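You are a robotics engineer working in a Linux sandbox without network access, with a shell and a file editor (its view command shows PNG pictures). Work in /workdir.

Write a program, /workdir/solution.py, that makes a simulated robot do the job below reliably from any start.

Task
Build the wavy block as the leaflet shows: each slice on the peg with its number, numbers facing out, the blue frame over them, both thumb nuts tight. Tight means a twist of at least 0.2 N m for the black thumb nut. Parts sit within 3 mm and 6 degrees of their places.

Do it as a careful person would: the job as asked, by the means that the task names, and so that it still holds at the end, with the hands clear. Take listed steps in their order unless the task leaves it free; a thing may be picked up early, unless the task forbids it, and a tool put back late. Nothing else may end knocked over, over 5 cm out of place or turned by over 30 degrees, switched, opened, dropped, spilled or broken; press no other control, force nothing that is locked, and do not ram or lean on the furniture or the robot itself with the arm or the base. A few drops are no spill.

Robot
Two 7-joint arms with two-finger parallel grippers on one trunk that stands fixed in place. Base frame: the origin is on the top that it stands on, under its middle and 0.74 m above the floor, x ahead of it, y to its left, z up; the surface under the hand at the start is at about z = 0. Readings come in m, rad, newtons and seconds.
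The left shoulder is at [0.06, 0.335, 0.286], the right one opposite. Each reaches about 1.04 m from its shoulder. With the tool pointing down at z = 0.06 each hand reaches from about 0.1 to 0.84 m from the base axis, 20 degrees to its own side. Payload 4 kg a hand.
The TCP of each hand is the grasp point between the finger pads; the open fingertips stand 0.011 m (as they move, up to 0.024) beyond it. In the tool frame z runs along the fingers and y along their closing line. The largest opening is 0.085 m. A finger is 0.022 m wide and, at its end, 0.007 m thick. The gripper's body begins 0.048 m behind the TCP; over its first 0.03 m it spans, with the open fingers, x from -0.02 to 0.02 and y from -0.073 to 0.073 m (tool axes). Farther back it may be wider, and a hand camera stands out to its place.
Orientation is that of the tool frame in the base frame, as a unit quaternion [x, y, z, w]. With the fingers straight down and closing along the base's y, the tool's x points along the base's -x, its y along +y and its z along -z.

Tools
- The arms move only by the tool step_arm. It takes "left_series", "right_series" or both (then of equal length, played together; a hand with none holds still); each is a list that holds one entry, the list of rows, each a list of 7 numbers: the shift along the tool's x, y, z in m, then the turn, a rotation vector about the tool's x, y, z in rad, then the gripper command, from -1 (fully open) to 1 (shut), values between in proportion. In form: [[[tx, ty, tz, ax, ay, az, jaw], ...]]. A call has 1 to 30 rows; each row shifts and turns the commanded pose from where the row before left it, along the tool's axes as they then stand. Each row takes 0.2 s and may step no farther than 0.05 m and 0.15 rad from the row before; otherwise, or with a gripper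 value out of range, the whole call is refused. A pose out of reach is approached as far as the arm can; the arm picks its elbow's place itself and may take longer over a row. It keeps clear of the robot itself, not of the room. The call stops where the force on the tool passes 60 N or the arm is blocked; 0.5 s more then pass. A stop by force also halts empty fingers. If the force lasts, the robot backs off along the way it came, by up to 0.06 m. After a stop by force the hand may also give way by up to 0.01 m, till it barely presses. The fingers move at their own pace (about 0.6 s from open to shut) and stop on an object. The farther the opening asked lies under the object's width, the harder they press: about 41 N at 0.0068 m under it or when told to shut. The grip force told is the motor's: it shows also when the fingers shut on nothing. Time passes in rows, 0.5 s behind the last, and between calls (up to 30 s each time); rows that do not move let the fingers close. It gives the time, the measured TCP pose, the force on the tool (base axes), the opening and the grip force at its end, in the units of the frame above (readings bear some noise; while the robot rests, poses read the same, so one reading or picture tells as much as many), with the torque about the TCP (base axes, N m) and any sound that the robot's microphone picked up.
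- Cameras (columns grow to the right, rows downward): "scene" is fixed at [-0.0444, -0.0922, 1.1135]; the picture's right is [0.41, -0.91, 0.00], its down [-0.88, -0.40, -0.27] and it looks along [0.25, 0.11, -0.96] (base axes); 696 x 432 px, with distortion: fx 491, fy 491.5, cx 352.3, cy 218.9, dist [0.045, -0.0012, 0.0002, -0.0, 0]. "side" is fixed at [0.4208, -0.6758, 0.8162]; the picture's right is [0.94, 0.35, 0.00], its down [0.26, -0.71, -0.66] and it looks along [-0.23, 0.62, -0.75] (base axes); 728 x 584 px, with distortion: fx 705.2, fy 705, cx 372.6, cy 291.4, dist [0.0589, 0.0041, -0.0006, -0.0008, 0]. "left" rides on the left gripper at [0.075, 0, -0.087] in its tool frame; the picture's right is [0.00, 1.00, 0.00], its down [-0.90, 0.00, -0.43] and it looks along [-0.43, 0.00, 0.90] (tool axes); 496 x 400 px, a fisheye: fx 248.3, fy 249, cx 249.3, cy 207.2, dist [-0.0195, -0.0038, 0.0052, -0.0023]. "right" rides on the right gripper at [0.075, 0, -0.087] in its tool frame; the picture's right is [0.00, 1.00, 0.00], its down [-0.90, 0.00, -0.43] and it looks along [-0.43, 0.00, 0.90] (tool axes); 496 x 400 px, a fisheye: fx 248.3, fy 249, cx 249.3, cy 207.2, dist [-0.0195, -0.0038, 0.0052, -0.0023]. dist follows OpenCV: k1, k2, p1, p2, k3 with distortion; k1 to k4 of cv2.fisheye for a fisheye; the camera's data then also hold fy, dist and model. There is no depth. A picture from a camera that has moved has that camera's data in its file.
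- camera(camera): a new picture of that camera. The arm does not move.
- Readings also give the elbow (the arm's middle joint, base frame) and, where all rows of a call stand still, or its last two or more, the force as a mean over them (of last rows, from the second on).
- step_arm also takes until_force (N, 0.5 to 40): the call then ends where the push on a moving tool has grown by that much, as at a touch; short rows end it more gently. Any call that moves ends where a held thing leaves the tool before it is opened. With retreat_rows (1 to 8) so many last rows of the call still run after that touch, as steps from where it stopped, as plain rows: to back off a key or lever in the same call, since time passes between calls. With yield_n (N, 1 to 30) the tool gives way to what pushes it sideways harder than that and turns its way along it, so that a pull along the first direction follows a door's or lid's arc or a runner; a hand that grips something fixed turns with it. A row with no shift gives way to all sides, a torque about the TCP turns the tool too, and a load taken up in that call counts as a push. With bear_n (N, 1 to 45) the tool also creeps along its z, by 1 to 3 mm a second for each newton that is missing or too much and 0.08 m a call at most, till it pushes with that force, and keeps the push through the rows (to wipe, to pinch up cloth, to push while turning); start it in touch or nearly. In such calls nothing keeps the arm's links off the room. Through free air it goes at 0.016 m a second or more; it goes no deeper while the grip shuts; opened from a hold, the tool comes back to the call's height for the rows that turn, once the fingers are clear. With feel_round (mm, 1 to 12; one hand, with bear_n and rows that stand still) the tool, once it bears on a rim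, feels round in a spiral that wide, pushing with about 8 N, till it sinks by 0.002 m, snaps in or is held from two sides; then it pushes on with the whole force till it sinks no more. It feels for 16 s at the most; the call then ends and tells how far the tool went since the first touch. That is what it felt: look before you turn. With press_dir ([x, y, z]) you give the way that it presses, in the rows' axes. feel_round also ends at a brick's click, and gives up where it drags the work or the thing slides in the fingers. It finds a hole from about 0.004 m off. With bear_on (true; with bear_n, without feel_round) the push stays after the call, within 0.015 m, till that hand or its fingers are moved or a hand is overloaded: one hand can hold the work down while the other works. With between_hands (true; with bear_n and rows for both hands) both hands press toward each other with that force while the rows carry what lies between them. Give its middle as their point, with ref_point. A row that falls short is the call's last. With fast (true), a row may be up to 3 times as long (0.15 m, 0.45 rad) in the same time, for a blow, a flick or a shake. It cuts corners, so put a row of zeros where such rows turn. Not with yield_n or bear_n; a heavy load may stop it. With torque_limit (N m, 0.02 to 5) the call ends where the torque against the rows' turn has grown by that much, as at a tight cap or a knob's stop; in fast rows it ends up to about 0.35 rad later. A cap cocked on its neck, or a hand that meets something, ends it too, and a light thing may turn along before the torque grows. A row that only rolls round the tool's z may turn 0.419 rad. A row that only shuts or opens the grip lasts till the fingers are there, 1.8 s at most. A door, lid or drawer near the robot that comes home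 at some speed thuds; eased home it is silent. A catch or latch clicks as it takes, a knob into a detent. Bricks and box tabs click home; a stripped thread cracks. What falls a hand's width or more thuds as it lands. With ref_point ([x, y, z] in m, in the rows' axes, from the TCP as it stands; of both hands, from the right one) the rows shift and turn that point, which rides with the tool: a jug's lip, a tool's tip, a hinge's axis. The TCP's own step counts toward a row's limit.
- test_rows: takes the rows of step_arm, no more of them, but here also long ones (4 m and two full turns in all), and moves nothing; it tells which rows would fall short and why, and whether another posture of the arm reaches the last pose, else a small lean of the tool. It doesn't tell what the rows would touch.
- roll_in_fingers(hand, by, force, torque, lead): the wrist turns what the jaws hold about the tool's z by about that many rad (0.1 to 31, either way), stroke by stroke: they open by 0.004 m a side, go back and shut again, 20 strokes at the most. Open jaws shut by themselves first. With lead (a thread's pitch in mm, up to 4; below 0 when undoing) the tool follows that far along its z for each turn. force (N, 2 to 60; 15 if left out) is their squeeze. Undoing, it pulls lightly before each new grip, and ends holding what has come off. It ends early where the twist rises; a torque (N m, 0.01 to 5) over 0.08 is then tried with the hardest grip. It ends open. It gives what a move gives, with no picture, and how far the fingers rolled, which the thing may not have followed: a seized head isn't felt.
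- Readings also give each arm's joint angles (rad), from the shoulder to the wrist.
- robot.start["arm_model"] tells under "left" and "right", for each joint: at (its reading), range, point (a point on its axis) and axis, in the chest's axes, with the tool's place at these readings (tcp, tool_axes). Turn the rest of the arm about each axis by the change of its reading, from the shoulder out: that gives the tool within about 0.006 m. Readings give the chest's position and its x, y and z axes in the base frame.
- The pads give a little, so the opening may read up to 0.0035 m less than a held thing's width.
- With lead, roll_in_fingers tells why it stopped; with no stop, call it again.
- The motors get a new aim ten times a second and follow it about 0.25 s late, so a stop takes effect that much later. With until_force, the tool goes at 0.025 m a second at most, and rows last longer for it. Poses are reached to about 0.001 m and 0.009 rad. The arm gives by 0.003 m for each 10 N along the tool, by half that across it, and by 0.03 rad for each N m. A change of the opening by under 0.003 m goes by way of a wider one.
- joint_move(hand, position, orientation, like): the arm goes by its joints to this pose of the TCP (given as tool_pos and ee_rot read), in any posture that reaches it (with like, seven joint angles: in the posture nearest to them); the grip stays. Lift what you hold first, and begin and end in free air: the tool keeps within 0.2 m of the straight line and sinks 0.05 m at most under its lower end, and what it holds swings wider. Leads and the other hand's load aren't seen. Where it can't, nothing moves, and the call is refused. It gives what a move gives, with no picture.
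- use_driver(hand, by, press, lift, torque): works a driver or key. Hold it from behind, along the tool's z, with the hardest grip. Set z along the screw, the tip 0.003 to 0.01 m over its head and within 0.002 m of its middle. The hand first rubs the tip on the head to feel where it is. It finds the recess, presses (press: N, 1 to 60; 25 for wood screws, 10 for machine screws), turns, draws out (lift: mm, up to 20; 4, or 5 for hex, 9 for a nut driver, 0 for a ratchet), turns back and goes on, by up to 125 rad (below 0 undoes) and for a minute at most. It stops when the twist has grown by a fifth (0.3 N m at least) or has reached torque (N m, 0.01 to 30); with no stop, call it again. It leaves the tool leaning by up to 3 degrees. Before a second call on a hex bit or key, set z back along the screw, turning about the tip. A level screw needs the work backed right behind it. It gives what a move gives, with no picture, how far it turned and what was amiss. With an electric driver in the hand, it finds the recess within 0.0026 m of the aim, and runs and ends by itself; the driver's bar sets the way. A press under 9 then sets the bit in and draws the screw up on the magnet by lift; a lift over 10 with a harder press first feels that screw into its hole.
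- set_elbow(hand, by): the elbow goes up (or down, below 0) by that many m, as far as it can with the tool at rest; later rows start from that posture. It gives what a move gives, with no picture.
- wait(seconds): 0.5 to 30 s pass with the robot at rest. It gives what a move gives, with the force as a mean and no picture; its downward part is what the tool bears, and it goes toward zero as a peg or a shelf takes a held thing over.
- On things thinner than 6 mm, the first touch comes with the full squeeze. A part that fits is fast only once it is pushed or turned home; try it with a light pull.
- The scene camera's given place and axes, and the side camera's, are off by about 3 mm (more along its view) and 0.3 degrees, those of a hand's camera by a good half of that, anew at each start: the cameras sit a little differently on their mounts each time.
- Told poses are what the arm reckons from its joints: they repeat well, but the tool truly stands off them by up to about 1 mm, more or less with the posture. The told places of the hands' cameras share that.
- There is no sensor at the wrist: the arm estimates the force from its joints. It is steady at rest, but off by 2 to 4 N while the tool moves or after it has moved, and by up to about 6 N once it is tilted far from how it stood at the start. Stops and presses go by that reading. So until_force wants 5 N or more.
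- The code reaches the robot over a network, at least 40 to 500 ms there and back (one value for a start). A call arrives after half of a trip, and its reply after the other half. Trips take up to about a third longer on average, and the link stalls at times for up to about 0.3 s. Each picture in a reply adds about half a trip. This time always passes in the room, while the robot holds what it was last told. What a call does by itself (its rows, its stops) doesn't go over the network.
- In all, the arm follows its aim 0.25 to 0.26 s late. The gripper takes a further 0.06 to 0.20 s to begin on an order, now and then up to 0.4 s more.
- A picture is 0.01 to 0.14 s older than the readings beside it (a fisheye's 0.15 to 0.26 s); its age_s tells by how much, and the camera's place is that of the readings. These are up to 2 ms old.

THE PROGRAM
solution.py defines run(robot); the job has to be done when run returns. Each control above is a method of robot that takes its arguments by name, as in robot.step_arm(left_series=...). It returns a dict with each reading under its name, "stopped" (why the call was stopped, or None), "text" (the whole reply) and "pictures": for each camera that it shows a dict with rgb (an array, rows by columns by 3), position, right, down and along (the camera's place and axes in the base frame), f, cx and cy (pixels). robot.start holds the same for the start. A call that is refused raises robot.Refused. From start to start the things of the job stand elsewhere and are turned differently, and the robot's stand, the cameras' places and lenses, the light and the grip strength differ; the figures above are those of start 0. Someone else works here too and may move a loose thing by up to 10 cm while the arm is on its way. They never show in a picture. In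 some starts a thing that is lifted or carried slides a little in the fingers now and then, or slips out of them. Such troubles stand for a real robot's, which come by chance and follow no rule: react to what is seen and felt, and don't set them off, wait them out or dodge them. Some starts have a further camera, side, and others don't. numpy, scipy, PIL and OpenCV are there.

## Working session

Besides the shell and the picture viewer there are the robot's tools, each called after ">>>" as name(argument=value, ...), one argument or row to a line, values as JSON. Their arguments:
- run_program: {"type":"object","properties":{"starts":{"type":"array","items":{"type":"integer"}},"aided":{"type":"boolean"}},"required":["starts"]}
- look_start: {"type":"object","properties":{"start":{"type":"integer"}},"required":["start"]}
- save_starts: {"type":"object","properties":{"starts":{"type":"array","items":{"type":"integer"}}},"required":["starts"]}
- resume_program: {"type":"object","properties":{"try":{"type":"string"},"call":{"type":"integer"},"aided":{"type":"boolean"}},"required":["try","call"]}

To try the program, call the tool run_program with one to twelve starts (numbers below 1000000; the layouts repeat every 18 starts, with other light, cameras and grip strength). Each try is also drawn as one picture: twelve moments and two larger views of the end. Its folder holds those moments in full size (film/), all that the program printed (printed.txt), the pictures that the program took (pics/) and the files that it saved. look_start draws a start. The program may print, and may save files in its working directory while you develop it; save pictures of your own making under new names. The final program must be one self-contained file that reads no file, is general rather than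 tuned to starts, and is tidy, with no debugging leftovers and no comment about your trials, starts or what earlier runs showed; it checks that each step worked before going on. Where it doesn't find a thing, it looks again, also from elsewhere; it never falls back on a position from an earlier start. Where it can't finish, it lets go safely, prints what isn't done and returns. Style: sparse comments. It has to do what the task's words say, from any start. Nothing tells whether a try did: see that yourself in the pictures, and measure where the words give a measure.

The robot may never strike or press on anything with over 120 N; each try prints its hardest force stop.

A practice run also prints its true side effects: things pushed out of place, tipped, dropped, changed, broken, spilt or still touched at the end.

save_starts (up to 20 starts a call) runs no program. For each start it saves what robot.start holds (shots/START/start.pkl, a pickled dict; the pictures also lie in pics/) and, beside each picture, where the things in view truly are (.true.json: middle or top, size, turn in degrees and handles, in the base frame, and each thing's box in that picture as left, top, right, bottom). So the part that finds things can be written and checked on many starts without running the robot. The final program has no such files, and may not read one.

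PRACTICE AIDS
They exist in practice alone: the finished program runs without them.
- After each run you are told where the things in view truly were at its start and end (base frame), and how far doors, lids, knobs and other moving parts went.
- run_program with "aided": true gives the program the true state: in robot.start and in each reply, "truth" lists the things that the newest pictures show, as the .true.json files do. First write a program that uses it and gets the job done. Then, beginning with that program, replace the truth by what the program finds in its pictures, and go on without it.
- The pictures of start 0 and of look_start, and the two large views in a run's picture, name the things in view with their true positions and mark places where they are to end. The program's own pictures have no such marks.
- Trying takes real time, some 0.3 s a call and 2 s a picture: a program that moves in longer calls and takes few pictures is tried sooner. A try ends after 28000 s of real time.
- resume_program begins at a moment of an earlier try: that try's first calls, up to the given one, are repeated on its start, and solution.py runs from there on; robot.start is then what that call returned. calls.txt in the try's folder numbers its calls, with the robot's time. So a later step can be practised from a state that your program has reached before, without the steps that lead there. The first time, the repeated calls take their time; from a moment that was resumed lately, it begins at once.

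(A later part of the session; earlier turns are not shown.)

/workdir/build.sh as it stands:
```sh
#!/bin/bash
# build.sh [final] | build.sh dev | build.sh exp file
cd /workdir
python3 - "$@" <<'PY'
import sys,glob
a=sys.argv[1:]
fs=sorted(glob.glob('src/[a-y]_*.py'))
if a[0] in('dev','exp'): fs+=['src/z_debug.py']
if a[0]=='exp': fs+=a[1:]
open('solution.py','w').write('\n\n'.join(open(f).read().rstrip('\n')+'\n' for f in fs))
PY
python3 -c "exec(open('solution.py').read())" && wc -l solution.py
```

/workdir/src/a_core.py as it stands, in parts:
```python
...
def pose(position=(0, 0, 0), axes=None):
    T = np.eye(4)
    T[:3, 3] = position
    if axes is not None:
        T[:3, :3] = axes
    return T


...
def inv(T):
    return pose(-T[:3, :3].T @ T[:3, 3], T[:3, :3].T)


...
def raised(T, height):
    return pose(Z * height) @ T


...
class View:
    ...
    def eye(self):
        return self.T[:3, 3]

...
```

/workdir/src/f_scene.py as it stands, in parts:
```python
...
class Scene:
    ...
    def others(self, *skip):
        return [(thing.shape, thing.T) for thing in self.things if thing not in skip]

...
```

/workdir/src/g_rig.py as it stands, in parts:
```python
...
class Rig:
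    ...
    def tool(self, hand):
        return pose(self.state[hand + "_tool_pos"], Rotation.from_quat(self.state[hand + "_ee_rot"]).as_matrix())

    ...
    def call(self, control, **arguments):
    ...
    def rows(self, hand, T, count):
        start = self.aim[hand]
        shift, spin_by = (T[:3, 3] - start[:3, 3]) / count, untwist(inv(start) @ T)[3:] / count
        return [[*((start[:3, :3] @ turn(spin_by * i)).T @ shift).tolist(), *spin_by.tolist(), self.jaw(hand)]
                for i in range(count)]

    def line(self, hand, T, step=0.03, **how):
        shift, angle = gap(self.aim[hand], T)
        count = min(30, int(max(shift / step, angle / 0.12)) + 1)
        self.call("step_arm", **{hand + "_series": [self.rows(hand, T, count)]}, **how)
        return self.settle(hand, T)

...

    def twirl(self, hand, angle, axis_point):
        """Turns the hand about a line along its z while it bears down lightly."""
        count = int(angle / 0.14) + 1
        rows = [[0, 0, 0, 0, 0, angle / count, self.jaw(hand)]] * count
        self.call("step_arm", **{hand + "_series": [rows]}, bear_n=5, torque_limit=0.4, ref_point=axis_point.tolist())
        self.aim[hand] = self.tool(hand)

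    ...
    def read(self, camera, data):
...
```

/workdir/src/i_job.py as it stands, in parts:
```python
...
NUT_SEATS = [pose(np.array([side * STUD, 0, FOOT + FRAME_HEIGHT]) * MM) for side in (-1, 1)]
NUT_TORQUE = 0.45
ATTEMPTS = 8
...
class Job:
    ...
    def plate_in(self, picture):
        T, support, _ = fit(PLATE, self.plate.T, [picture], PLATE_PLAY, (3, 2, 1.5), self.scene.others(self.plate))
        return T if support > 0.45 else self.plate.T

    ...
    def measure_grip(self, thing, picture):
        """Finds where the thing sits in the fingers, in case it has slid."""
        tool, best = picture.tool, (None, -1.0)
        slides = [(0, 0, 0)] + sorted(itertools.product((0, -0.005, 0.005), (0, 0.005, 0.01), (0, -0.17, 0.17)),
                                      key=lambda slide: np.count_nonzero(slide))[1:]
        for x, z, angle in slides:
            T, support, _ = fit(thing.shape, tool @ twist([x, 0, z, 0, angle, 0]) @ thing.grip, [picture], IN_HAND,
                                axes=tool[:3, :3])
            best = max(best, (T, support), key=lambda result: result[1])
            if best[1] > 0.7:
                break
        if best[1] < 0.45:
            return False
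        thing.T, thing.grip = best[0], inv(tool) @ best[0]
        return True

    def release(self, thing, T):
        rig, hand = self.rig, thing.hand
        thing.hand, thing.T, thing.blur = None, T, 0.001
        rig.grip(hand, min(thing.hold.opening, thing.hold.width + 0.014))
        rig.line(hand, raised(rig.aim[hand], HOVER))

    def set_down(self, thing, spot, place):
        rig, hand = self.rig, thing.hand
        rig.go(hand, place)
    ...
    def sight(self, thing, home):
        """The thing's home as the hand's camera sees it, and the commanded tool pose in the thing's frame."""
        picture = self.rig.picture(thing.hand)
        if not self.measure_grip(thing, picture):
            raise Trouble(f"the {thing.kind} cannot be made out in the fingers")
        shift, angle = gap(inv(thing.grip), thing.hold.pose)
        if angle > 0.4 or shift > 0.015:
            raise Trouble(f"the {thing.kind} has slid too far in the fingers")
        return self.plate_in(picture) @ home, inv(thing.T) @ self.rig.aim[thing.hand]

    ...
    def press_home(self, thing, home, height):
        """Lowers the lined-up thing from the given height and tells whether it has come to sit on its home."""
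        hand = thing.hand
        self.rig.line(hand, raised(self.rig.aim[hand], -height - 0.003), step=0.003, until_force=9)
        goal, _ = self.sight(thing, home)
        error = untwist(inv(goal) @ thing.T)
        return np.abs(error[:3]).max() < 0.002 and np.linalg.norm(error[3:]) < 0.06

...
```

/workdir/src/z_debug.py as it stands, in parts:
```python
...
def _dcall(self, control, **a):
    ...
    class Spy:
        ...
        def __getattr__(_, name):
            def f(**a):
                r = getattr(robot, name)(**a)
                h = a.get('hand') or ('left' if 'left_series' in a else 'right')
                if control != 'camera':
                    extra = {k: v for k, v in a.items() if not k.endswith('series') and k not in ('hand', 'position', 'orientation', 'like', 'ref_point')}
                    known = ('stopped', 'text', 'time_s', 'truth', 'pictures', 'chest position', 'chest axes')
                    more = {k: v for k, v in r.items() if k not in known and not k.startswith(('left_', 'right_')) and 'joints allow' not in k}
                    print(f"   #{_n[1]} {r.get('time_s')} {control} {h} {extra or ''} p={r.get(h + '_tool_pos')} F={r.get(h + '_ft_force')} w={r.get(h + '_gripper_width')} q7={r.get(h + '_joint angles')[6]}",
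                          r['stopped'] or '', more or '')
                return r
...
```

View /workdir/v/a.png

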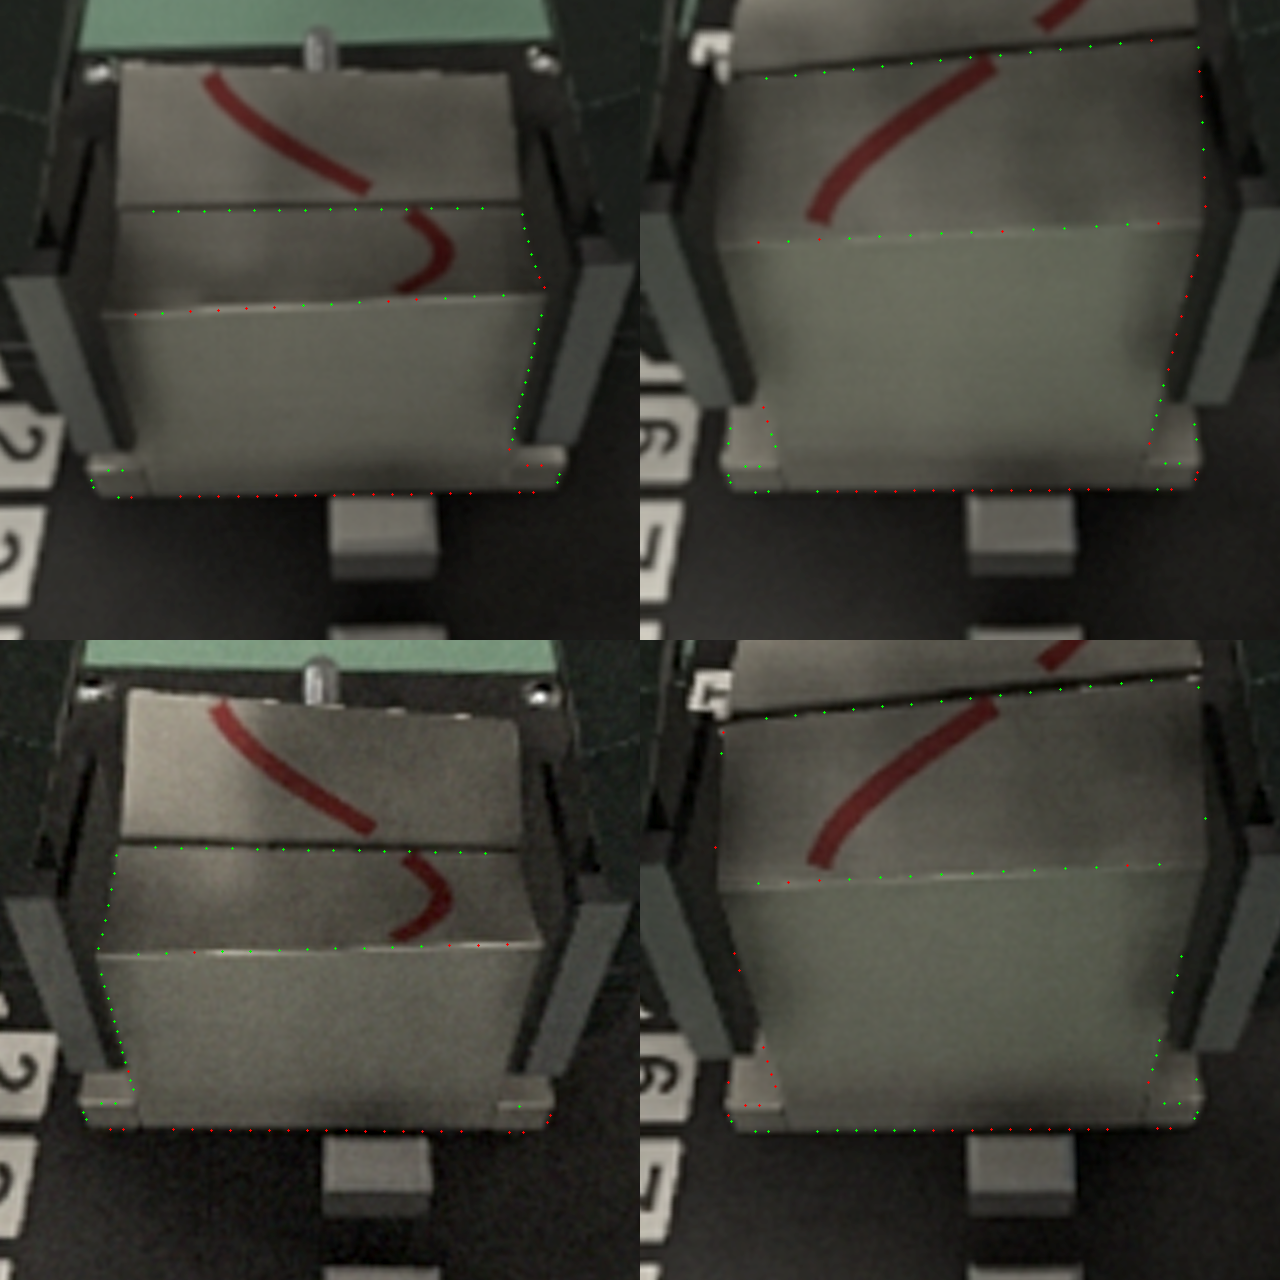

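```bash
cd /workdir && cat > ed.py <<'E'
def sub(f,a,b,n=1):
    f='/workdir/src/'+f if '/' not in f else f
    s=open(f).read(); assert a in s,(f,a); open(f,'w').write(s.replace(a,b) if n==0 else s.replace(a,b,n))
E
python3 - <<'E'
from ed import sub
f='i_job.py'
sub(f,'''                                axes=tool[:3, :3])
            best =''','''                                others=self.scene.others(thing, self.plate), axes=tool[:3, :3])
            best =''')
sub(f,'''        hand = thing.hand
        self.rig.line(hand, raised(self.rig.aim[hand], -height - 0.003), step=0.003, until_force=9)
        goal, _ = self.sight(thing, home)
''','''        rig, hand = self.rig, thing.hand
        level = rig.tool(hand)[2, 3] - height
        rig.line(hand, raised(rig.aim[hand], -height - 0.003), step=0.003, until_force=9)
        if rig.tool(hand)[2, 3] > level + 0.002:
            rig.feel(hand)
        goal, _ = self.sight(thing, home)
''')
sub(f,'''        return self.plate_in(picture) @ home, inv(thing.T)''','''        goal = self.plate_in(picture) @ home @ (BEVEL if thing.kind == "slice" else np.eye(4))
        return goal, inv(thing.T)''')
sub(f,'NUT_TORQUE =','''# Its bevelled edges make a slice look this much farther from the camera than it is.
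BEVEL = pose((-0.0008, 0, -0.0006))
NUT_TORQUE =''')
sub('g_rig.py','''    def twirl(''','''    def feel(self, hand):
        """Feels round for the hole and pushes the held thing in."""
        self.call("step_arm", **{hand + "_series": [self.rows(hand, self.aim[hand], 2)]}, bear_n=12, feel_round=3)
        self.aim[hand] = self.tool(hand)

    def twirl(''')
sub('z_debug.py',"r['stopped'] or '', more or '')","(r['stopped'] or '').replace('the force on the tool changed by as much as was asked; the commanded pose now lies on the row', 'TOUCH')[:260], {k: v for k, v in more.items() if not k.startswith('stopped')} or '')")
E
./build.sh dev
```

```text
1755 solution.py
```

>>> run_program(
  starts=[0,1,3,4,5,6],
)

```text
start 0: the program ran to its end; ended at 840 s after 376 calls; force stops 0; side effects: none; picture: runs/008_start0/film.png
truly, at the start (base frame, m): block slice middle [0.488, -0.202, 0.026], turned 75.0 degrees; block slice middle [0.113, 0.08, 0.022], turned -122.0 degrees; block slice middle [0.194, -0.174, 0.029], turned 64.0 degrees; block slice middle [0.347, 0.303, 0.034], turned -67.0 degrees; block slice middle [0.435, -0.287, 0.035], turned 168.0 degrees; block slice middle [0.281, -0.225, 0.034], turned -123.0 degrees; block slice middle [0.334, 0.42, 0.029], turned -28.0 degrees; block slice middle [0.202, 0.449, 0.027], turned 51.0 degrees; blue clamp frame middle [0.423, 0.06, 0.007], turned -88.0 degrees; black thumb nut middle [0.199, 0.213, 0.008], turned -46.0 degrees; black thumb nut middle [0.176, -0.241, 0.008], turned -80.0 degrees; leaflet middle [0.583, 0.048, 0.133], turned -90.0 degrees; filament spool middle [0.605, -0.41, 0.033], turned 90.0 degrees
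truly, at the end (base frame, m): block slice middle [0.29, 0.125, 0.038], turned -90.0 degrees; block slice middle [0.29, 0.107, 0.034], turned -90.0 degrees; block slice middle [0.29, 0.088, 0.041], turned -90.0 degrees; block slice middle [0.29, 0.069, 0.046], turned -90.0 degrees; block slice middle [0.29, 0.051, 0.047], turned -90.0 degrees; block slice middle [0.29, 0.032, 0.046], turned -91.0 degrees; block slice middle [0.29, 0.014, 0.041], turned -91.0 degrees; block slice middle [0.29, -0.005, 0.039], turned -91.0 degrees; blue clamp frame middle [0.291, 0.06, 0.028], turned -90.0 degrees; black thumb nut middle [0.29, 0.174, 0.047], turned -124.0 degrees; black thumb nut middle [0.29, -0.054, 0.041], turned -87.0 degrees; leaflet middle [0.583, 0.048, 0.133], turned -90.0 degrees
 
   #357 801.1 joint_move right  p=[0.2094, -0.6212, 0.3878] F=[-0.9, -1.2, -0.6] w=0.0448 q7=-2.279  
   #358 805.4 joint_move right  p=[0.5226, -0.285, 0.2785] F=[-0.1, -3.0, -2.9] w=0.0448 q7=-1.534  
   #359 809.6 joint_move right  p=[0.1967, 0.2133, 0.1179] F=[0.2, -2.1, -1.5] w=0.0448 q7=-0.815  
   picture p127 right (#360) cpu=52
     follow nut(0.200,0.212,-0) moved [2.4 -1.4 -0.0 | 0.0 -0.0 0.0] there=True support 0.67
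   #361 811.3 step_arm right  p=[0.2006, 0.2119, 0.046] F=[0.3, -0.6, -1.2] w=0.0448 q7=-0.803  
   picture p128 right (#362) cpu=52
     follow nut(0.199,0.211,-0) moved [-1.1 -0.4 -0.0 | 0.0 -0.0 0.0] there=True support 0.55
   #363 812.9 step_arm right {'until_force': 10} p=[0.1996, 0.2109, 0.0273] F=[0.1, -1.0, 0.5] w=0.0448 q7=-0.805  
   picture p129 right (#364) cpu=52
     follow nut(0.199,0.211,-0) moved [0.2 -0.2 -0.2 | 0.0 -0.0 -0.0] there=True support 0.53
   #365 814.4 step_arm right  p=[0.1992, 0.2111, 0.0276] F=[1.3, -0.9, -0.5] w=0.0252 q7=-0.806  
   #366 815.8 step_arm right  p=[0.1989, 0.2109, 0.1179] F=[0.1, -1.2, -1.1] w=0.0252 q7=-0.805  
   #367 824.6 joint_move right  p=[0.2896, 0.1743, 0.1515] F=[-1.0, -2.5, -0.9] w=0.0252 q7=1.976  
   #368 825.9 step_arm right  p=[0.2897, 0.1746, 0.0819] F=[0.7, -2.6, -1.0] w=0.0252 q7=1.962  
   picture p130 right (#369) cpu=52
     hole [-0.2 -0.6  0. ] contrast 0.85
     plate [0.1 -0.1 0.7 | -0.0 -0.1 0.0] support 0.84
   #370 826.9 step_arm right  p=[0.2878, 0.1732, 0.0754] F=[0.8, -2.4, 0.2] w=0.0252 q7=1.981  
   picture p131 right (#371) cpu=52
     hole [0. 0. 0.] contrast 0.96
     plate [0.2 1.2 1.0 | -0.1 -0.1 0.4] support 0.82
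   #372 828.0 step_arm right  p=[0.2879, 0.1744, 0.0761] F=[-2.1, -2.8, -1.5] w=0.0252 q7=1.979  
   #373 830.1 step_arm right {'until_force': 6} p=[0.2885, 0.1744, 0.0683] F=[-1.0, -1.4, -0.9] w=0.0252 q7=1.979 stopped in row 6 (right hand): TOUCH's line, as far along as the tool got 
   #374 836.8 step_arm right {'bear_n': 5, 'torque_limit': 0.4} p=[0.2899, 0.1743, 0.0674] F=[-1.8, -2.7, 3.5] w=0.0252 q7=-1.45  
   #375 838.5 step_arm right {'until_force': 6} p=[0.2899, 0.1743, 0.0674] F=[-0.4, -0.6, -3.6] w=0.0252 q7=-1.452  
trying again: the nut's thread did not catch
   #376 840.0 step_arm right  p=[0.2909, 0.1749, 0.1243] F=[-0.6, -1.2, -1.7] w=0.0 q7=-1.496 stopped in row 4 (right hand): the held thing left the tool; the commanded pose is now the measured one 
giving up: the nut slipped out of the fingers
not done: a thumb nut

start 1: the program ran to its end; ended at 5253 s after 1793 calls; force stops 0; side effects: none; picture: runs/008_start1/film.png
truly, at the start (base frame, m): block slice middle [0.317, -0.319, 0.026], turned 64.0 degrees; block slice middle [0.304, 0.089, 0.022], turned 79.0 degrees; block slice middle [0.425, -0.516, 0.029], turned -24.0 degrees; block slice middle [0.404, 0.103, 0.034], turned -88.0 degrees; block slice middle [0.383, -0.428, 0.035], turned -91.0 degrees; block slice middle [0.159, -0.445, 0.034], turned -88.0 degrees; block slice middle [0.412, 0.227, 0.029], turned -82.0 degrees; block slice middle [0.076, 0.123, 0.027], turned 89.0 degrees; blue clamp frame middle [0.155, -0.125, 0.007], turned 84.0 degrees; black thumb nut middle [0.536, 0.097, 0.008], turned -160.0 degrees; black thumb nut middle [0.266, -0.549, 0.008], turned -50.0 degrees; leaflet middle [0.604, -0.198, 0.133], turned -85.0 degrees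; filament spool middle [0.605, -0.61, 0.033], turned 90.0 degrees
truly, at the end (base frame, m): block slice middle [0.29, -0.075, 0.038], turned -90.0 degrees; block slice middle [0.29, -0.094, 0.034], turned -90.0 degrees; block slice middle [0.29, -0.112, 0.041], turned -90.0 degrees; block slice middle [0.29, -0.13, 0.046], turned -90.0 degrees; block slice middle [0.29, -0.15, 0.047], turned -90.0 degrees; block slice middle [0.159, -0.445, 0.034], turned -88.0 degrees; block slice middle [0.412, 0.227, 0.029], turned -82.0 degrees; block slice middle [0.076, 0.123, 0.027], turned 89.0 degrees; blue clamp frame middle [0.155, -0.125, 0.007], turned 84.0 degrees; black thumb nut middle [0.536, 0.097, 0.008], turned -160.0 degrees; black thumb nut middle [0.266, -0.549, 0.008], turned -50.0 degrees; filament spool middle [0.605, 0.33, 0.033], turned 90.0 degrees
q7=-0.607  
   #1769 5182.1 joint_move left  p=[0.2411, -0.0213, 0.2998] F=[-0.1, 0.0, -0.5] w=0.0742 q7=-0.607  
   picture p1063 left (#1770) cpu=1581
     see: new [] gone ['nut(0.307,0.082,-0)'] missing ['nut', 'slice']
   picture p1064 scene (#1771) cpu=1581
   #1772 5187.9 joint_move left  p=[0.3921, 0.2264, 0.3233] F=[-0.5, 0.5, -0.9] w=0.0742 q7=-0.597  
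   #1773 5190.6 joint_move right  p=[0.2681, -0.1201, 0.3002] F=[1.2, 0.9, 2.5] w=0.0421 q7=0.016  
   picture p1065 right (#1774) cpu=1583
   picture p1066 scene (#1775) cpu=1584
     see: new ['nut(0.381,-0.300,0)', 'nut(0.255,-0.544,0)'] gone [] missing ['slice']
   #1776 5199.0 joint_move right  p=[0.3361, -0.2184, 0.2997] F=[-0.5, 0.4, 2.9] w=0.0421 q7=1.627  
   picture p1067 right (#1777) cpu=1586
     see: new [] gone ['nut(0.381,-0.300,0)'] missing ['slice']
   picture p1068 scene (#1778) cpu=1587
   #1779 5209.7 joint_move left  p=[0.382, 0.4715, 0.3001] F=[0.2, 0.2, -1.7] w=0.0742 q7=-2.978  
   picture p1069 left (#1780) cpu=1588
   picture p1070 scene (#1781) cpu=1590
   #1782 5218.2 joint_move left  p=[0.3236, 0.4792, 0.3] F=[-0.1, -0.2, -1.7] w=0.0742 q7=-1.571  
   picture p1071 left (#1783) cpu=1591
   picture p1072 scene (#1784) cpu=1593
   #1785 5227.3 joint_move right  p=[0.3603, -0.3356, 0.3001] F=[-0.1, 1.5, 1.4] w=0.0421 q7=0.024  
   picture p1073 right (#1786) cpu=1594
   picture p1074 scene (#1787) cpu=1595
   #1788 5239.2 joint_move right  p=[0.3824, -0.4716, 0.3002] F=[0.2, 1.8, 3.8] w=0.0421 q7=2.972  
   picture p1075 right (#1789) cpu=1597
   picture p1076 scene (#1790) cpu=1597
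     see: new ['slice5(-0.004,-0.475,10)'] gone [] missing []
PLAN slice5(-0.004,-0.475,10) right ('sides', 1.5707963267948966, np.float64(-0.5235987755982988), np.float64(3.141592653589793)) final=False goal=[ 0.14   -0.6435] q=[-1.693   0.3391  0.      2.2471  0.1692  1.0656  0.1783] -> [-1.1472  0.6085  0.      1.718   0.184   1.3145  0.2696]
   #1791 5251.1 joint_move right  p=[-0.0032, -0.4813, 0.1473] F=[-0.2, 2.5, 3.2] w=0.0421 q7=0.185  
   picture p1077 right (#1792) cpu=1599
     follow slice5(-0.004,-0.475,10) moved [0.0 0.0 0.0 | 0.0 0.0 0.0] there=False doubt=0.60 support 0.00
     see: new [] gone ['nut(0.524,0.103,0)', 'slice5(-0.004,-0.475,10)'] missing ['nut', 'slice']
planning anew: the slice is not as it seemed
   picture p1078 right (#1793) cpu=1601
giving up: the slice could not be picked up
not done: slice 5, slice 6, slice 7, slice 8, the frame, a thumb nut, a thumb nut

start 3: the program ran to its end; ended at 914 s after 473 calls; force stops 0; side effects: none; picture: runs/008_start3/film.png
truly, at the start (base frame, m): block slice middle [0.408, -0.348, 0.026], turned -130.0 degrees; block slice middle [0.186, 0.343, 0.022], turned -140.0 degrees; block slice middle [0.167, -0.024, 0.029], turned -153.0 degrees; block slice middle [0.366, 0.319, 0.034], turned -81.0 degrees; block slice middle [0.577, -0.192, 0.035], turned -24.0 degrees; block slice middle [0.294, -0.239, 0.034], turned -91.0 degrees; block slice middle [0.277, 0.27, 0.029], turned 155.0 degrees; block slice middle [0.435, 0.152, 0.027], turned -97.0 degrees; blue clamp frame middle [0.399, -0.038, 0.007], turned -82.0 degrees; black thumb nut middle [0.391, 0.261, 0.008], turned -150.0 degrees; black thumb nut middle [0.255, -0.194, 0.008], turned -171.0 degrees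; filament spool middle [0.605, -0.41, 0.033], turned 90.0 degrees; leaflet middle [0.607, 0.078, 0.133], turned -95.0 degrees
truly, at the end (base frame, m): block slice middle [0.29, 0.125, 0.038], turned -90.0 degrees; block slice middle [0.29, 0.106, 0.034], turned -90.0 degrees; block slice middle [0.29, 0.088, 0.041], turned -90.0 degrees; block slice middle [0.29, 0.069, 0.046], turned -90.0 degrees; block slice middle [0.29, 0.051, 0.047], turned -90.0 degrees; block slice middle [0.29, 0.032, 0.046], turned -90.0 degrees; block slice middle [0.29, 0.014, 0.041], turned -90.0 degrees; block slice middle [0.29, -0.005, 0.039], turned -90.0 degrees; blue clamp frame middle [0.291, 0.061, 0.027], turned -90.0 degrees; black thumb nut middle [0.318, -0.176, 0.008], turned -135.0 degrees; black thumb nut middle [0.29, -0.054, 0.047], turned 74.0 degrees; filament spool middle [0.605, -0.41, 0.033], turned 90.0 degrees; leaflet middle [0.607, 0.078, 0.133], turned -95.0 degrees
55, 0.0274] F=[-0.3, 0.5, -0.4] w=0.0448 q7=1.518  
   picture p140 left (#453) cpu=87
     follow nut(0.317,-0.175,-0) moved [-0.2 0.1 0.2 | -0.0 0.0 0.0] there=True support 0.53
   #454 877.4 step_arm left  p=[0.3179, -0.1756, 0.0274] F=[0.4, 0.4, 0.5] w=0.0252 q7=1.518  
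   #455 878.9 step_arm left  p=[0.3177, -0.1747, 0.118] F=[1.3, 0.5, 0.7] w=0.0252 q7=1.527  
   #456 881.7 joint_move left  p=[0.2892, -0.0538, 0.1513] F=[0.3, -0.6, 2.0] w=0.0252 q7=2.14  
   #457 883.2 step_arm left  p=[0.2896, -0.0542, 0.0819] F=[0.6, -0.6, -0.5] w=0.0252 q7=2.133  
   picture p141 left (#458) cpu=87
     hole [0.6 0.  0. ] contrast 0.92
     plate [-0.3 0.1 0.1 | -0.0 0.0 0.0] support 0.86
   #459 885.0 step_arm left  p=[0.2895, -0.0542, 0.0815] F=[-2.0, 2.7, 15.3] w=0.0252 q7=2.159  
   picture p142 left (#460) cpu=87
     hole [-0.2  0.   0. ] contrast 0.89
     plate [-0.0 0.3 0.4 | -0.0 0.0 0.0] support 0.85
   #461 886.7 step_arm left  p=[0.2898, -0.0544, 0.0811] F=[-2.5, 5.9, 26.4] w=0.0252 q7=2.152  
   #462 888.6 step_arm left {'until_force': 6} p=[0.2901, -0.0545, 0.0777] F=[1.7, 0.2, 0.5] w=0.0248 q7=2.145 stopped in row 5 (left hand): TOUCH's line, as far along as the tool got 
   #463 893.1 step_arm left {'bear_n': 5, 'torque_limit': 0.4} p=[0.2907, -0.0537, 0.0793] F=[2.3, -0.5, 0.4] w=0.0248 q7=3.084  {'left hand out of reach, approached as far as the arm can': 'row 16 (row 16: joint 6, 7 at its end (1 is at the shoulder); short by 0.0 m and 0.105 rad)'}
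   #464 895.0 step_arm left {'until_force': 6} p=[0.2905, -0.0541, 0.0835] F=[1.2, -0.5, -0.9] w=0.0248 q7=3.061  
giving up: the nut's thread did not catch
   #465 896.5 step_arm left  p=[0.291, -0.0537, 0.1304] F=[-0.1, -1.3, -1.6] w=0.0248 q7=3.06  
   #466 902.7 joint_move left  p=[0.2301, -0.0655, 0.1608] F=[0.7, 1.2, 0.4] w=0.0248 q7=1.831  
   #467 904.8 joint_move left  p=[0.3193, -0.1752, 0.1173] F=[1.1, -0.7, -0.1] w=0.0248 q7=1.506  
   picture p143 left (#468) cpu=87
   #469 908.2 step_arm left  p=[0.3196, -0.1747, 0.0424] F=[0.4, -0.6, 1.2] w=0.0248 q7=1.487  
   #470 909.3 step_arm left  p=[0.3196, -0.1752, 0.0358] F=[0.7, 0.2, 0.8] w=0.0248 q7=1.487  
   #471 911.1 step_arm left {'until_force': 6} p=[0.3197, -0.1749, 0.0243] F=[-0.5, 0.0, 1.1] w=0.0248 q7=1.484  
   #472 912.4 step_arm left  p=[0.3196, -0.175, 0.0229] F=[-0.3, -2.0, -0.5] w=0.0388 q7=1.484  
   #473 913.9 step_arm left  p=[0.32, -0.1747, 0.1136] F=[-2.0, -0.4, 1.1] w=0.0388 q7=1.497  
not done: a thumb nut, a thumb nut

start 4: the program ran to its end; ended at 3176 s after 1256 calls; force stops 0; side effects: none; picture: runs/008_start4/film.png
truly, at the start (base frame, m): block slice middle [0.399, -0.209, 0.026], turned 142.0 degrees; block slice middle [0.141, 0.237, 0.022], turned -117.0 degrees; block slice middle [0.187, 0.071, 0.029], turned -69.0 degrees; block slice middle [0.464, 0.385, 0.034], turned -110.0 degrees; block slice middle [0.509, -0.212, 0.035], turned 168.0 degrees; block slice middle [0.253, -0.252, 0.034], turned -117.0 degrees; block slice middle [0.174, 0.356, 0.029], turned -60.0 degrees; block slice middle [0.34, 0.355, 0.027], turned 94.0 degrees; blue clamp frame middle [0.421, 0.152, 0.007], turned -82.0 degrees; black thumb nut middle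 [0.198, 0.299, 0.008], turned -71.0 degrees; black thumb nut middle [0.214, -0.178, 0.008], turned 76.0 degrees; leaflet middle [0.613, 0.073, 0.133], turned -86.0 degrees; filament spool middle [0.605, -0.41, 0.033], turned 90.0 degrees
truly, at the end (base frame, m): block slice middle [0.29, 0.125, 0.038], turned -89.0 degrees; block slice middle [0.29, 0.107, 0.034], turned -89.0 degrees; block slice middle [0.29, 0.088, 0.041], turned -89.0 degrees; block slice middle [0.29, 0.069, 0.046], turned -89.0 degrees; block slice middle [0.29, 0.051, 0.047], turned -89.0 degrees; block slice middle [0.29, 0.032, 0.046], turned -89.0 degrees; block slice middle [0.29, 0.013, 0.041], turned -89.0 degrees; block slice middle [0.29, -0.005, 0.039], turned -89.0 degrees; blue clamp frame middle [0.29, 0.06, 0.028], turned -90.0 degrees; black thumb nut middle [0.29, -0.054, 0.041], turned 18.0 degrees; black thumb nut middle [0.29, 0.174, 0.047], turned 148.0 degrees
16) cpu=538
   picture p706 scene (#1217) cpu=539
   #1218 3070.1 joint_move right  p=[0.3234, -0.4788, 0.3] F=[1.0, -1.4, -0.2] w=0.0452 q7=-1.578  
   picture p707 right (#1219) cpu=540
   picture p708 scene (#1220) cpu=542
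   #1221 3077.6 joint_move left  p=[0.4089, 0.2973, 0.3026] F=[0.2, 0.5, -1.7] w=0.0455 q7=-0.291  
   #1222 3080.7 joint_move left  p=[0.2408, -0.0218, 0.2998] F=[1.3, 0.6, -1.5] w=0.0455 q7=-0.609  
   picture p709 left (#1223) cpu=543
   picture p710 scene (#1224) cpu=544
   #1225 3086.3 joint_move left  p=[0.497, 0.1939, 0.3463] F=[-0.3, -0.7, -1.2] w=0.0455 q7=-0.597  
   #1226 3090.7 joint_move right  p=[0.2409, 0.0216, 0.3002] F=[0.4, -2.6, 0.2] w=0.0452 q7=-0.614  
   picture p711 right (#1227) cpu=545
   picture p712 scene (#1228) cpu=545
   #1229 3096.8 joint_move right  p=[0.4089, -0.298, 0.3024] F=[0.6, -0.7, -1.2] w=0.0452 q7=-0.29  
   #1230 3100.2 joint_move right  p=[0.2464, -0.5705, 0.2997] F=[1.0, -2.5, -0.2] w=0.0452 q7=0.028  
   picture p713 right (#1231) cpu=547
   picture p714 scene (#1232) cpu=549
   #1233 3107.6 joint_move left  p=[0.269, 0.1197, 0.3] F=[2.0, -2.1, -1.5] w=0.0455 q7=0.017  
   picture p715 left (#1234) cpu=551
   picture p716 scene (#1235) cpu=552
   #1236 3115.3 joint_move left  p=[0.3367, 0.2183, 0.3002] F=[2.2, -1.1, -1.1] w=0.0455 q7=1.62  
   picture p717 left (#1237) cpu=552
   picture p718 scene (#1238) cpu=553
   #1239 3121.1 joint_move right  p=[0.0253, -0.6025, 0.2996] F=[0.6, -4.2, 1.1] w=0.0452 q7=0.0  
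   picture p719 right (#1240) cpu=554
   picture p720 scene (#1241) cpu=556
   #1242 3130.6 joint_move left  p=[0.3599, 0.335, 0.2997] F=[0.6, -2.2, -1.4] w=0.0455 q7=0.023  
   picture p721 left (#1243) cpu=557
   picture p722 scene (#1244) cpu=557
   #1245 3141.9 joint_move left  p=[0.3824, 0.4713, 0.3] F=[1.2, -1.4, -1.9] w=0.0455 q7=2.976  
   picture p723 left (#1246) cpu=558
   picture p724 scene (#1247) cpu=560
   #1248 3159.3 joint_move left  p=[0.324, 0.4788, 0.2997] F=[1.8, -1.4, -2.7] w=0.0455 q7=-1.585  
   picture p725 left (#1249) cpu=560
   picture p726 scene (#1250) cpu=561
   #1251 3166.8 joint_move left  p=[0.2468, 0.5704, 0.3] F=[1.6, -2.8, -2.7] w=0.0455 q7=0.014  
   picture p727 left (#1252) cpu=562
   picture p728 scene (#1253) cpu=564
   #1254 3173.6 joint_move left  p=[0.0254, 0.6031, 0.2997] F=[2.2, -1.0, -2.0] w=0.0455 q7=-0.007  
   picture p729 left (#1255) cpu=565
   picture p730 scene (#1256) cpu=566
giving up: nut  was not found
not done: a thumb nut

start 5: the program ran to its end; ended at 230 s after 100 calls; force stops 0; side effects: wb slice is still touched; picture: runs/008_start5/film.png
truly, at the start (base frame, m): block slice middle [0.195, -0.002, 0.026], turned 95.0 degrees; block slice middle [0.195, 0.109, 0.022], turned -119.0 degrees; block slice middle [0.428, -0.32, 0.029], turned -25.0 degrees; block slice middle [0.277, 0.373, 0.034], turned -70.0 degrees; block slice middle [0.264, -0.336, 0.035], turned -140.0 degrees; block slice middle [0.376, -0.203, 0.034], turned -130.0 degrees; block slice middle [0.2, 0.324, 0.029], turned -98.0 degrees; block slice middle [0.166, 0.189, 0.027], turned -20.0 degrees; blue clamp frame middle [0.417, 0.086, 0.007], turned -91.0 degrees; black thumb nut middle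 [0.348, 0.352, 0.008], turned 146.0 degrees; black thumb nut middle [0.238, -0.268, 0.008], turned -34.0 degrees; leaflet middle [0.588, 0.018, 0.133], turned -89.0 degrees; filament spool middle [0.605, -0.41, 0.033], turned 90.0 degrees
truly, at the end (base frame, m): block slice middle [0.29, 0.125, 0.038], turned -90.0 degrees; block slice middle [0.29, 0.106, 0.034], turned -90.0 degrees; block slice middle [0.29, 0.088, 0.041], turned -90.0 degrees; block slice middle [0.344, 0.461, 0.148], turned -14.0 degrees; block slice middle [0.264, -0.336, 0.035], turned -140.0 degrees; block slice middle [0.376, -0.203, 0.034], turned -130.0 degrees; block slice middle [0.2, 0.324, 0.029], turned -98.0 degrees; block slice middle [0.166, 0.189, 0.027], turned -20.0 degrees; blue clamp frame middle [0.417, 0.086, 0.007], turned -91.0 degrees; black thumb nut middle [0.348, 0.352, 0.008], turned 146.0 degrees; black thumb nut middle [0.238, -0.268, 0.008], turned -34.0 degrees; filament spool middle [0.605, 0.53, 0.033], turned 90.0 degrees
0.0834, 0.0614] F=[1.5, 0.6, -2.7] w=0.0521 q7=-2.594  
   #82 202.9 step_arm right {'until_force': 9} p=[0.2899, 0.0837, 0.05] F=[-1.6, 2.0, 4.1] w=0.0521 q7=-2.59  
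   picture p036 right (#83) cpu=26
     grip True off nominal [-0.5 0.2 -0.6 | 0.1 -0.6 0.0] support 0.76 fits 1
     plate [-0.2 -0.2 0.1 | 0.0 0.0 -0.1] support 0.83
     error [-0.7 0.1 -0.4 | 0.1 0.3 0.2]
   #84 204.9 step_arm right  p=[0.29, 0.0838, 0.0499] F=[-1.0, 3.1, -1.2] w=0.066 q7=-2.59  
   #85 206.6 step_arm right  p=[0.2895, 0.0834, 0.1383] F=[0.8, 2.3, -2.6] w=0.066 q7=-2.592  
   picture p037 right (#86) cpu=26
     plate [0.2 -0.1 -0.1 | -0.0 -0.0 -0.0] support 0.91
SEATED slice3(0.290,0.089,-90) support 0.74
PLAN slice4(0.277,0.376,-70) right ('ends', 0.0, np.float64(0.2617993877991494), np.float64(0.0)) final=False goal=[0.44  0.309] q=[ 1.1949  1.0486  0.      0.7063 -0.1919  1.1922 -2.3546] -> [1.1333 1.1887 0.     0.3948 0.2385 1.4486 1.9922]
   #87 210.1 joint_move left  p=[0.102, 0.3802, 0.408] F=[0.3, -0.8, 0.9] w=0.0853 q7=-2.396  
   #88 211.2 step_arm right  p=[0.2897, 0.0835, 0.1381] F=[0.3, 1.5, -2.1] w=0.0741 q7=-2.597  
   #89 214.6 joint_move right  p=[0.2769, 0.3739, 0.1389] F=[-0.2, 1.5, -1.3] w=0.0741 q7=-2.36  
   picture p038 right (#90) cpu=27
     follow slice4(0.277,0.374,-70) moved [2.1 -0.0 -0.4 | -0.0 0.1 -0.4] there=True doubt=-1.29 support 0.49
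   #91 217.6 step_arm right  p=[0.2784, 0.3712, 0.0927] F=[0.3, 1.4, 0.9] w=0.0741 q7=-2.334  
   picture p039 right (#92) cpu=28
     follow slice4(0.277,0.375,-70) moved [-0.5 -0.4 -0.6 | 0.0 0.1 0.2] there=True doubt=-1.29 support 0.76
   #93 220.5 step_arm right {'until_force': 10} p=[0.2778, 0.3719, 0.0476] F=[-0.2, 0.8, -1.3] w=0.0741 q7=-2.316  
   picture p040 right (#94) cpu=28
     follow slice4(0.277,0.375,-70) moved [-0.6 0.4 0.4 | 0.0 -0.0 -0.1] there=True doubt=-1.29 support 0.75
   #95 222.6 step_arm right  p=[0.2774, 0.3719, 0.0477] F=[-0.1, 1.7, -3.0] w=0.0521 q7=-2.313  
   #96 224.2 step_arm right  p=[0.2771, 0.3718, 0.1384] F=[-0.3, 2.6, -3.6] w=0.0521 q7=-2.349  
   #97 228.5 joint_move right  p=[0.3404, 0.4536, 0.1637] F=[-0.1, 1.8, -2.1] w=0.0521 q7=-1.211  
trying again: joint_move was refused: it found no way there; nothing moved
giving up: joint_move was refused: it found no way there; nothing moved
the hands could not be cleared: joint_move was refused: it found no way there; nothing moved
not done: slice 4, slice 5, slice 6, slice 7, slice 8, the frame, a thumb nut, a thumb nut

start 6: the program ran to its end; ended at 607 s after 412 calls; force stops 1, the hardest at 60 N; side effects: none; picture: runs/008_start6/film.png
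truly, at the start (base frame, m): block slice middle [0.291, -0.337, 0.026], turned 87.0 degrees; block slice middle [0.188, 0.129, 0.022], turned 104.0 degrees; block slice middle [0.193, -0.143, 0.029], turned 120.0 degrees; block slice middle [0.345, 0.264, 0.034], turned -83.0 degrees; block slice middle [0.232, -0.269, 0.035], turned -162.0 degrees; block slice middle [0.158, -0.356, 0.034], turned -115.0 degrees; block slice middle [0.485, 0.229, 0.029], turned -112.0 degrees; block slice middle [0.353, 0.186, 0.027], turned 69.0 degrees; blue clamp frame middle [0.43, -0.054, 0.007], turned -89.0 degrees; black thumb nut middle [0.135, 0.035, 0.008], turned -53.0 degrees; black thumb nut middle [0.36, -0.346, 0.008], turned -69.0 degrees; leaflet middle [0.599, -0.063, 0.133], turned -91.0 degrees; filament spool middle [0.605, -0.51, 0.033], turned 90.0 degrees
truly, at the end (base frame, m): block slice middle [0.29, 0.025, 0.038], turned -90.0 degrees; block slice middle [0.29, 0.006, 0.034], turned -90.0 degrees; block slice middle [0.29, -0.012, 0.041], turned -90.0 degrees; block slice middle [0.29, -0.031, 0.046], turned -90.0 degrees; block slice middle [0.29, -0.049, 0.047], turned -90.0 degrees; block slice middle [0.29, -0.068, 0.046], turned -90.0 degrees; block slice middle [0.29, -0.087, 0.041], turned -90.0 degrees; block slice middle [0.29, -0.105, 0.039], turned -90.0 degrees; blue clamp frame middle [0.29, -0.041, 0.027], turned -90.0 degrees; black thumb nut middle [0.135, 0.035, 0.008], turned -53.0 degrees; black thumb nut middle [0.29, 0.074, 0.047], turned -96.0 degrees; filament spool middle [0.605, 0.43, 0.033], turned 90.0 degrees; leaflet middle [0.599, -0.063, 0.133], turned -91.0 degrees
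e=True support 0.53
   #395 571.1 step_arm right {'until_force': 10} p=[0.3577, -0.3443, 0.0277] F=[-1.2, -0.4, -0.4] w=0.0449 q7=-1.503  
   picture p142 right (#396) cpu=52
     follow nut(0.358,-0.344,0) moved [0.1 -0.0 0.1 | -0.0 -0.0 -0.0] there=True support 0.37
   #397 572.4 step_arm right  p=[0.3577, -0.3445, 0.0279] F=[-0.9, -0.3, -0.4] w=0.0257 q7=-1.503  
   #398 573.7 step_arm right  p=[0.3585, -0.3444, 0.1182] F=[0.3, -0.9, -0.4] w=0.0257 q7=-1.503  
   #399 576.4 joint_move left  p=[0.4971, 0.1941, 0.3467] F=[0.0, -0.6, -0.6] w=0.0852 q7=0.522  
   #400 587.4 joint_move right  p=[0.2908, 0.0742, 0.1525] F=[0.4, -0.7, 1.1] w=0.0257 q7=2.046  
   #401 588.6 step_arm right  p=[0.2906, 0.0745, 0.0833] F=[1.2, 0.3, -0.5] w=0.0257 q7=2.049  
   picture p143 right (#402) cpu=52
     hole [-0.2  0.2  0. ] contrast 0.75
     plate [-0.3 0.2 0.6 | -0.0 -0.0 0.0] support 0.86
   #403 589.5 step_arm right  p=[0.2915, 0.0735, 0.0759] F=[1.4, -1.4, 0.0] w=0.0257 q7=2.066  
   picture p144 right (#404) cpu=52
     hole [0. 0. 0.] contrast 0.82
     plate [0.1 0.4 0.3 | -0.0 -0.0 0.0] support 0.87
   #405 590.5 step_arm right  p=[0.2916, 0.0734, 0.0762] F=[1.6, -1.0, 0.6] w=0.0257 q7=2.056  
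   #406 592.2 step_arm right {'until_force': 6} p=[0.2913, 0.0738, 0.0674] F=[1.4, -2.4, 5.2] w=0.0252 q7=2.054  
   #407 598.9 step_arm right {'bear_n': 5, 'torque_limit': 0.4} p=[0.2889, 0.0753, 0.0668] F=[-4.2, 0.7, 5.7] w=0.0252 q7=-1.204  
   #408 600.5 step_arm right {'until_force': 6} p=[0.2889, 0.0753, 0.0668] F=[-2.6, 2.8, -3.2] w=0.0252 q7=-1.208  
trying again: the nut's thread did not catch
   #409 601.5 step_arm right  p=[0.2899, 0.0739, 0.0726] F=[0.4, -0.6, 2.7] w=0.0252 q7=-1.223 stopped in row 3 (right hand): the force on the tool passed its limit at 60 N (the readings are from after the stop); the commanded pose is now the measured one {'stops so far': '1, the hardest at 60 N'}
   #410 604.0 joint_move left  p=[0.4976, 0.4647, 0.3467] F=[1.5, -0.9, -0.6] w=0.0852 q7=0.532  {'stops so far': '1, the hardest at 60 N'}
   #411 605.8 joint_move right  p=[0.2795, 0.129, 0.0814] F=[0.4, 0.7, 0.2] w=0.0 q7=-1.501 stopped (right hand): the held thing left the tool; the commanded pose is now the measured one {'stops so far': '1, the hardest at 60 N'}
giving up: the nut slipped out of the fingers
   #412 607.0 step_arm right  p=[0.2802, 0.1277, 0.1299] F=[1.1, 0.6, -0.1] w=0.0 q7=-1.55  {'stops so far': '1, the hardest at 60 N'}
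not done: a thumb nut, a thumb nut
```

```bash
cd /workdir; for s in 0 1 3 4 5 6; do echo "== $s"; ls -l --time-style=full-iso runs/008_start$s/p*.pkl | sed -n '1p;$p' | awk '{print $7,$9}'; grep -E '^(trying|planning|giving|the hands|not done|the block)' runs/008_start$s/printed.txt | uniq -c | head -30; done; df -h . | tail -1; du -sh runs
```

```text
== 0
19:40:49.452657151 runs/008_start0/p001.pkl
19:58:59.508997089 runs/008_start0/p131.pkl
      1 planning anew: the frame has moved
      1 trying again: the nut's thread did not catch
      1 giving up: the nut slipped out of the fingers
      1 not done: a thumb nut
== 1
19:41:06.937462327 runs/008_start1/p001.pkl
21:28:30.067210299 runs/008_start1/p999.pkl
      1 trying again: the slice does not go onto its place
      1 trying again: the slice did not stay on its place
      1 planning anew: the slice is not as it seemed
      1 trying again: slice 5 was not found
      8 planning anew: the slice is not as it seemed
      1 trying again: the slice could not be picked up
      8 planning anew: the slice is not as it seemed
      1 trying again: the slice could not be picked up
      8 planning anew: the slice is not as it seemed
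      1 trying again: the slice could not be picked up
      8 planning anew: the slice is not as it seemed
      1 trying again: the slice could not be picked up
      8 planning anew: the slice is not as it seemed
      1 trying again: the slice could not be picked up
      8 planning anew: the slice is not as it seemed
      1 giving up: the slice could not be picked up
      1 not done: slice 5, slice 6, slice 7, slice 8, the frame, a thumb nut, a thumb nut
== 3
19:41:09.153547552 runs/008_start3/p001.pkl
19:59:53.562011301 runs/008_start3/p143.pkl
      1 planning anew: the nut is not as it seemed
      1 trying again: the nut slipped out of the fingers
      6 trying again: the nut's thread did not catch
      1 giving up: the nut's thread did not catch
      1 not done: a thumb nut, a thumb nut
== 4
19:40:51.465322010 runs/008_start4/p001.pkl
20:54:19.211458806 runs/008_start4/p730.pkl
      1 trying again: the nut slipped out of the fingers
      8 planning anew: the nut is not as it seemed
      1 trying again: the nut could not be picked up
      8 planning anew: the nut is not as it seemed
      1 trying again: the nut could not be picked up
      8 planning anew: the nut is not as it seemed
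      1 trying again: the nut could not be picked up
      7 planning anew: the nut is not as it seemed
      1 trying again: nut  was not found
      8 planning anew: the nut is not as it seemed
      1 trying again: the nut could not be picked up
      8 planning anew: the nut is not as it seemed
      1 trying again: the nut could not be picked up
      1 planning anew: the nut is not as it seemed
      1 giving up: nut  was not found
      1 not done: a thumb nut
== 5
19:40:52.242285376 runs/008_start5/p001.pkl
19:45:21.334010935 runs/008_start5/p040.pkl
      1 trying again: joint_move was refused: it found no way there; nothing moved
      1 giving up: joint_move was refused: it found no way there; nothing moved
      1 the hands could not be cleared: joint_move was refused: it found no way there; nothing moved
      1 not done: slice 4, slice 5, slice 6, slice 7, slice 8, the frame, a thumb nut, a thumb nut
== 6
19:40:49.197286128 runs/008_start6/p001.pkl
19:53:41.567305376 runs/008_start6/p144.pkl
      1 trying again: the slice does not go onto its place
      3 planning anew: the slice has moved
      1 trying again: the slice does not go onto its place
      1 trying again: the nut's thread did not catch
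      1 giving up: the nut slipped out of the fingers
      1 not done: a thumb nut, a thumb nut
/dev/vda        252G  4.3G   77G   6% /
2.8G	runs
```

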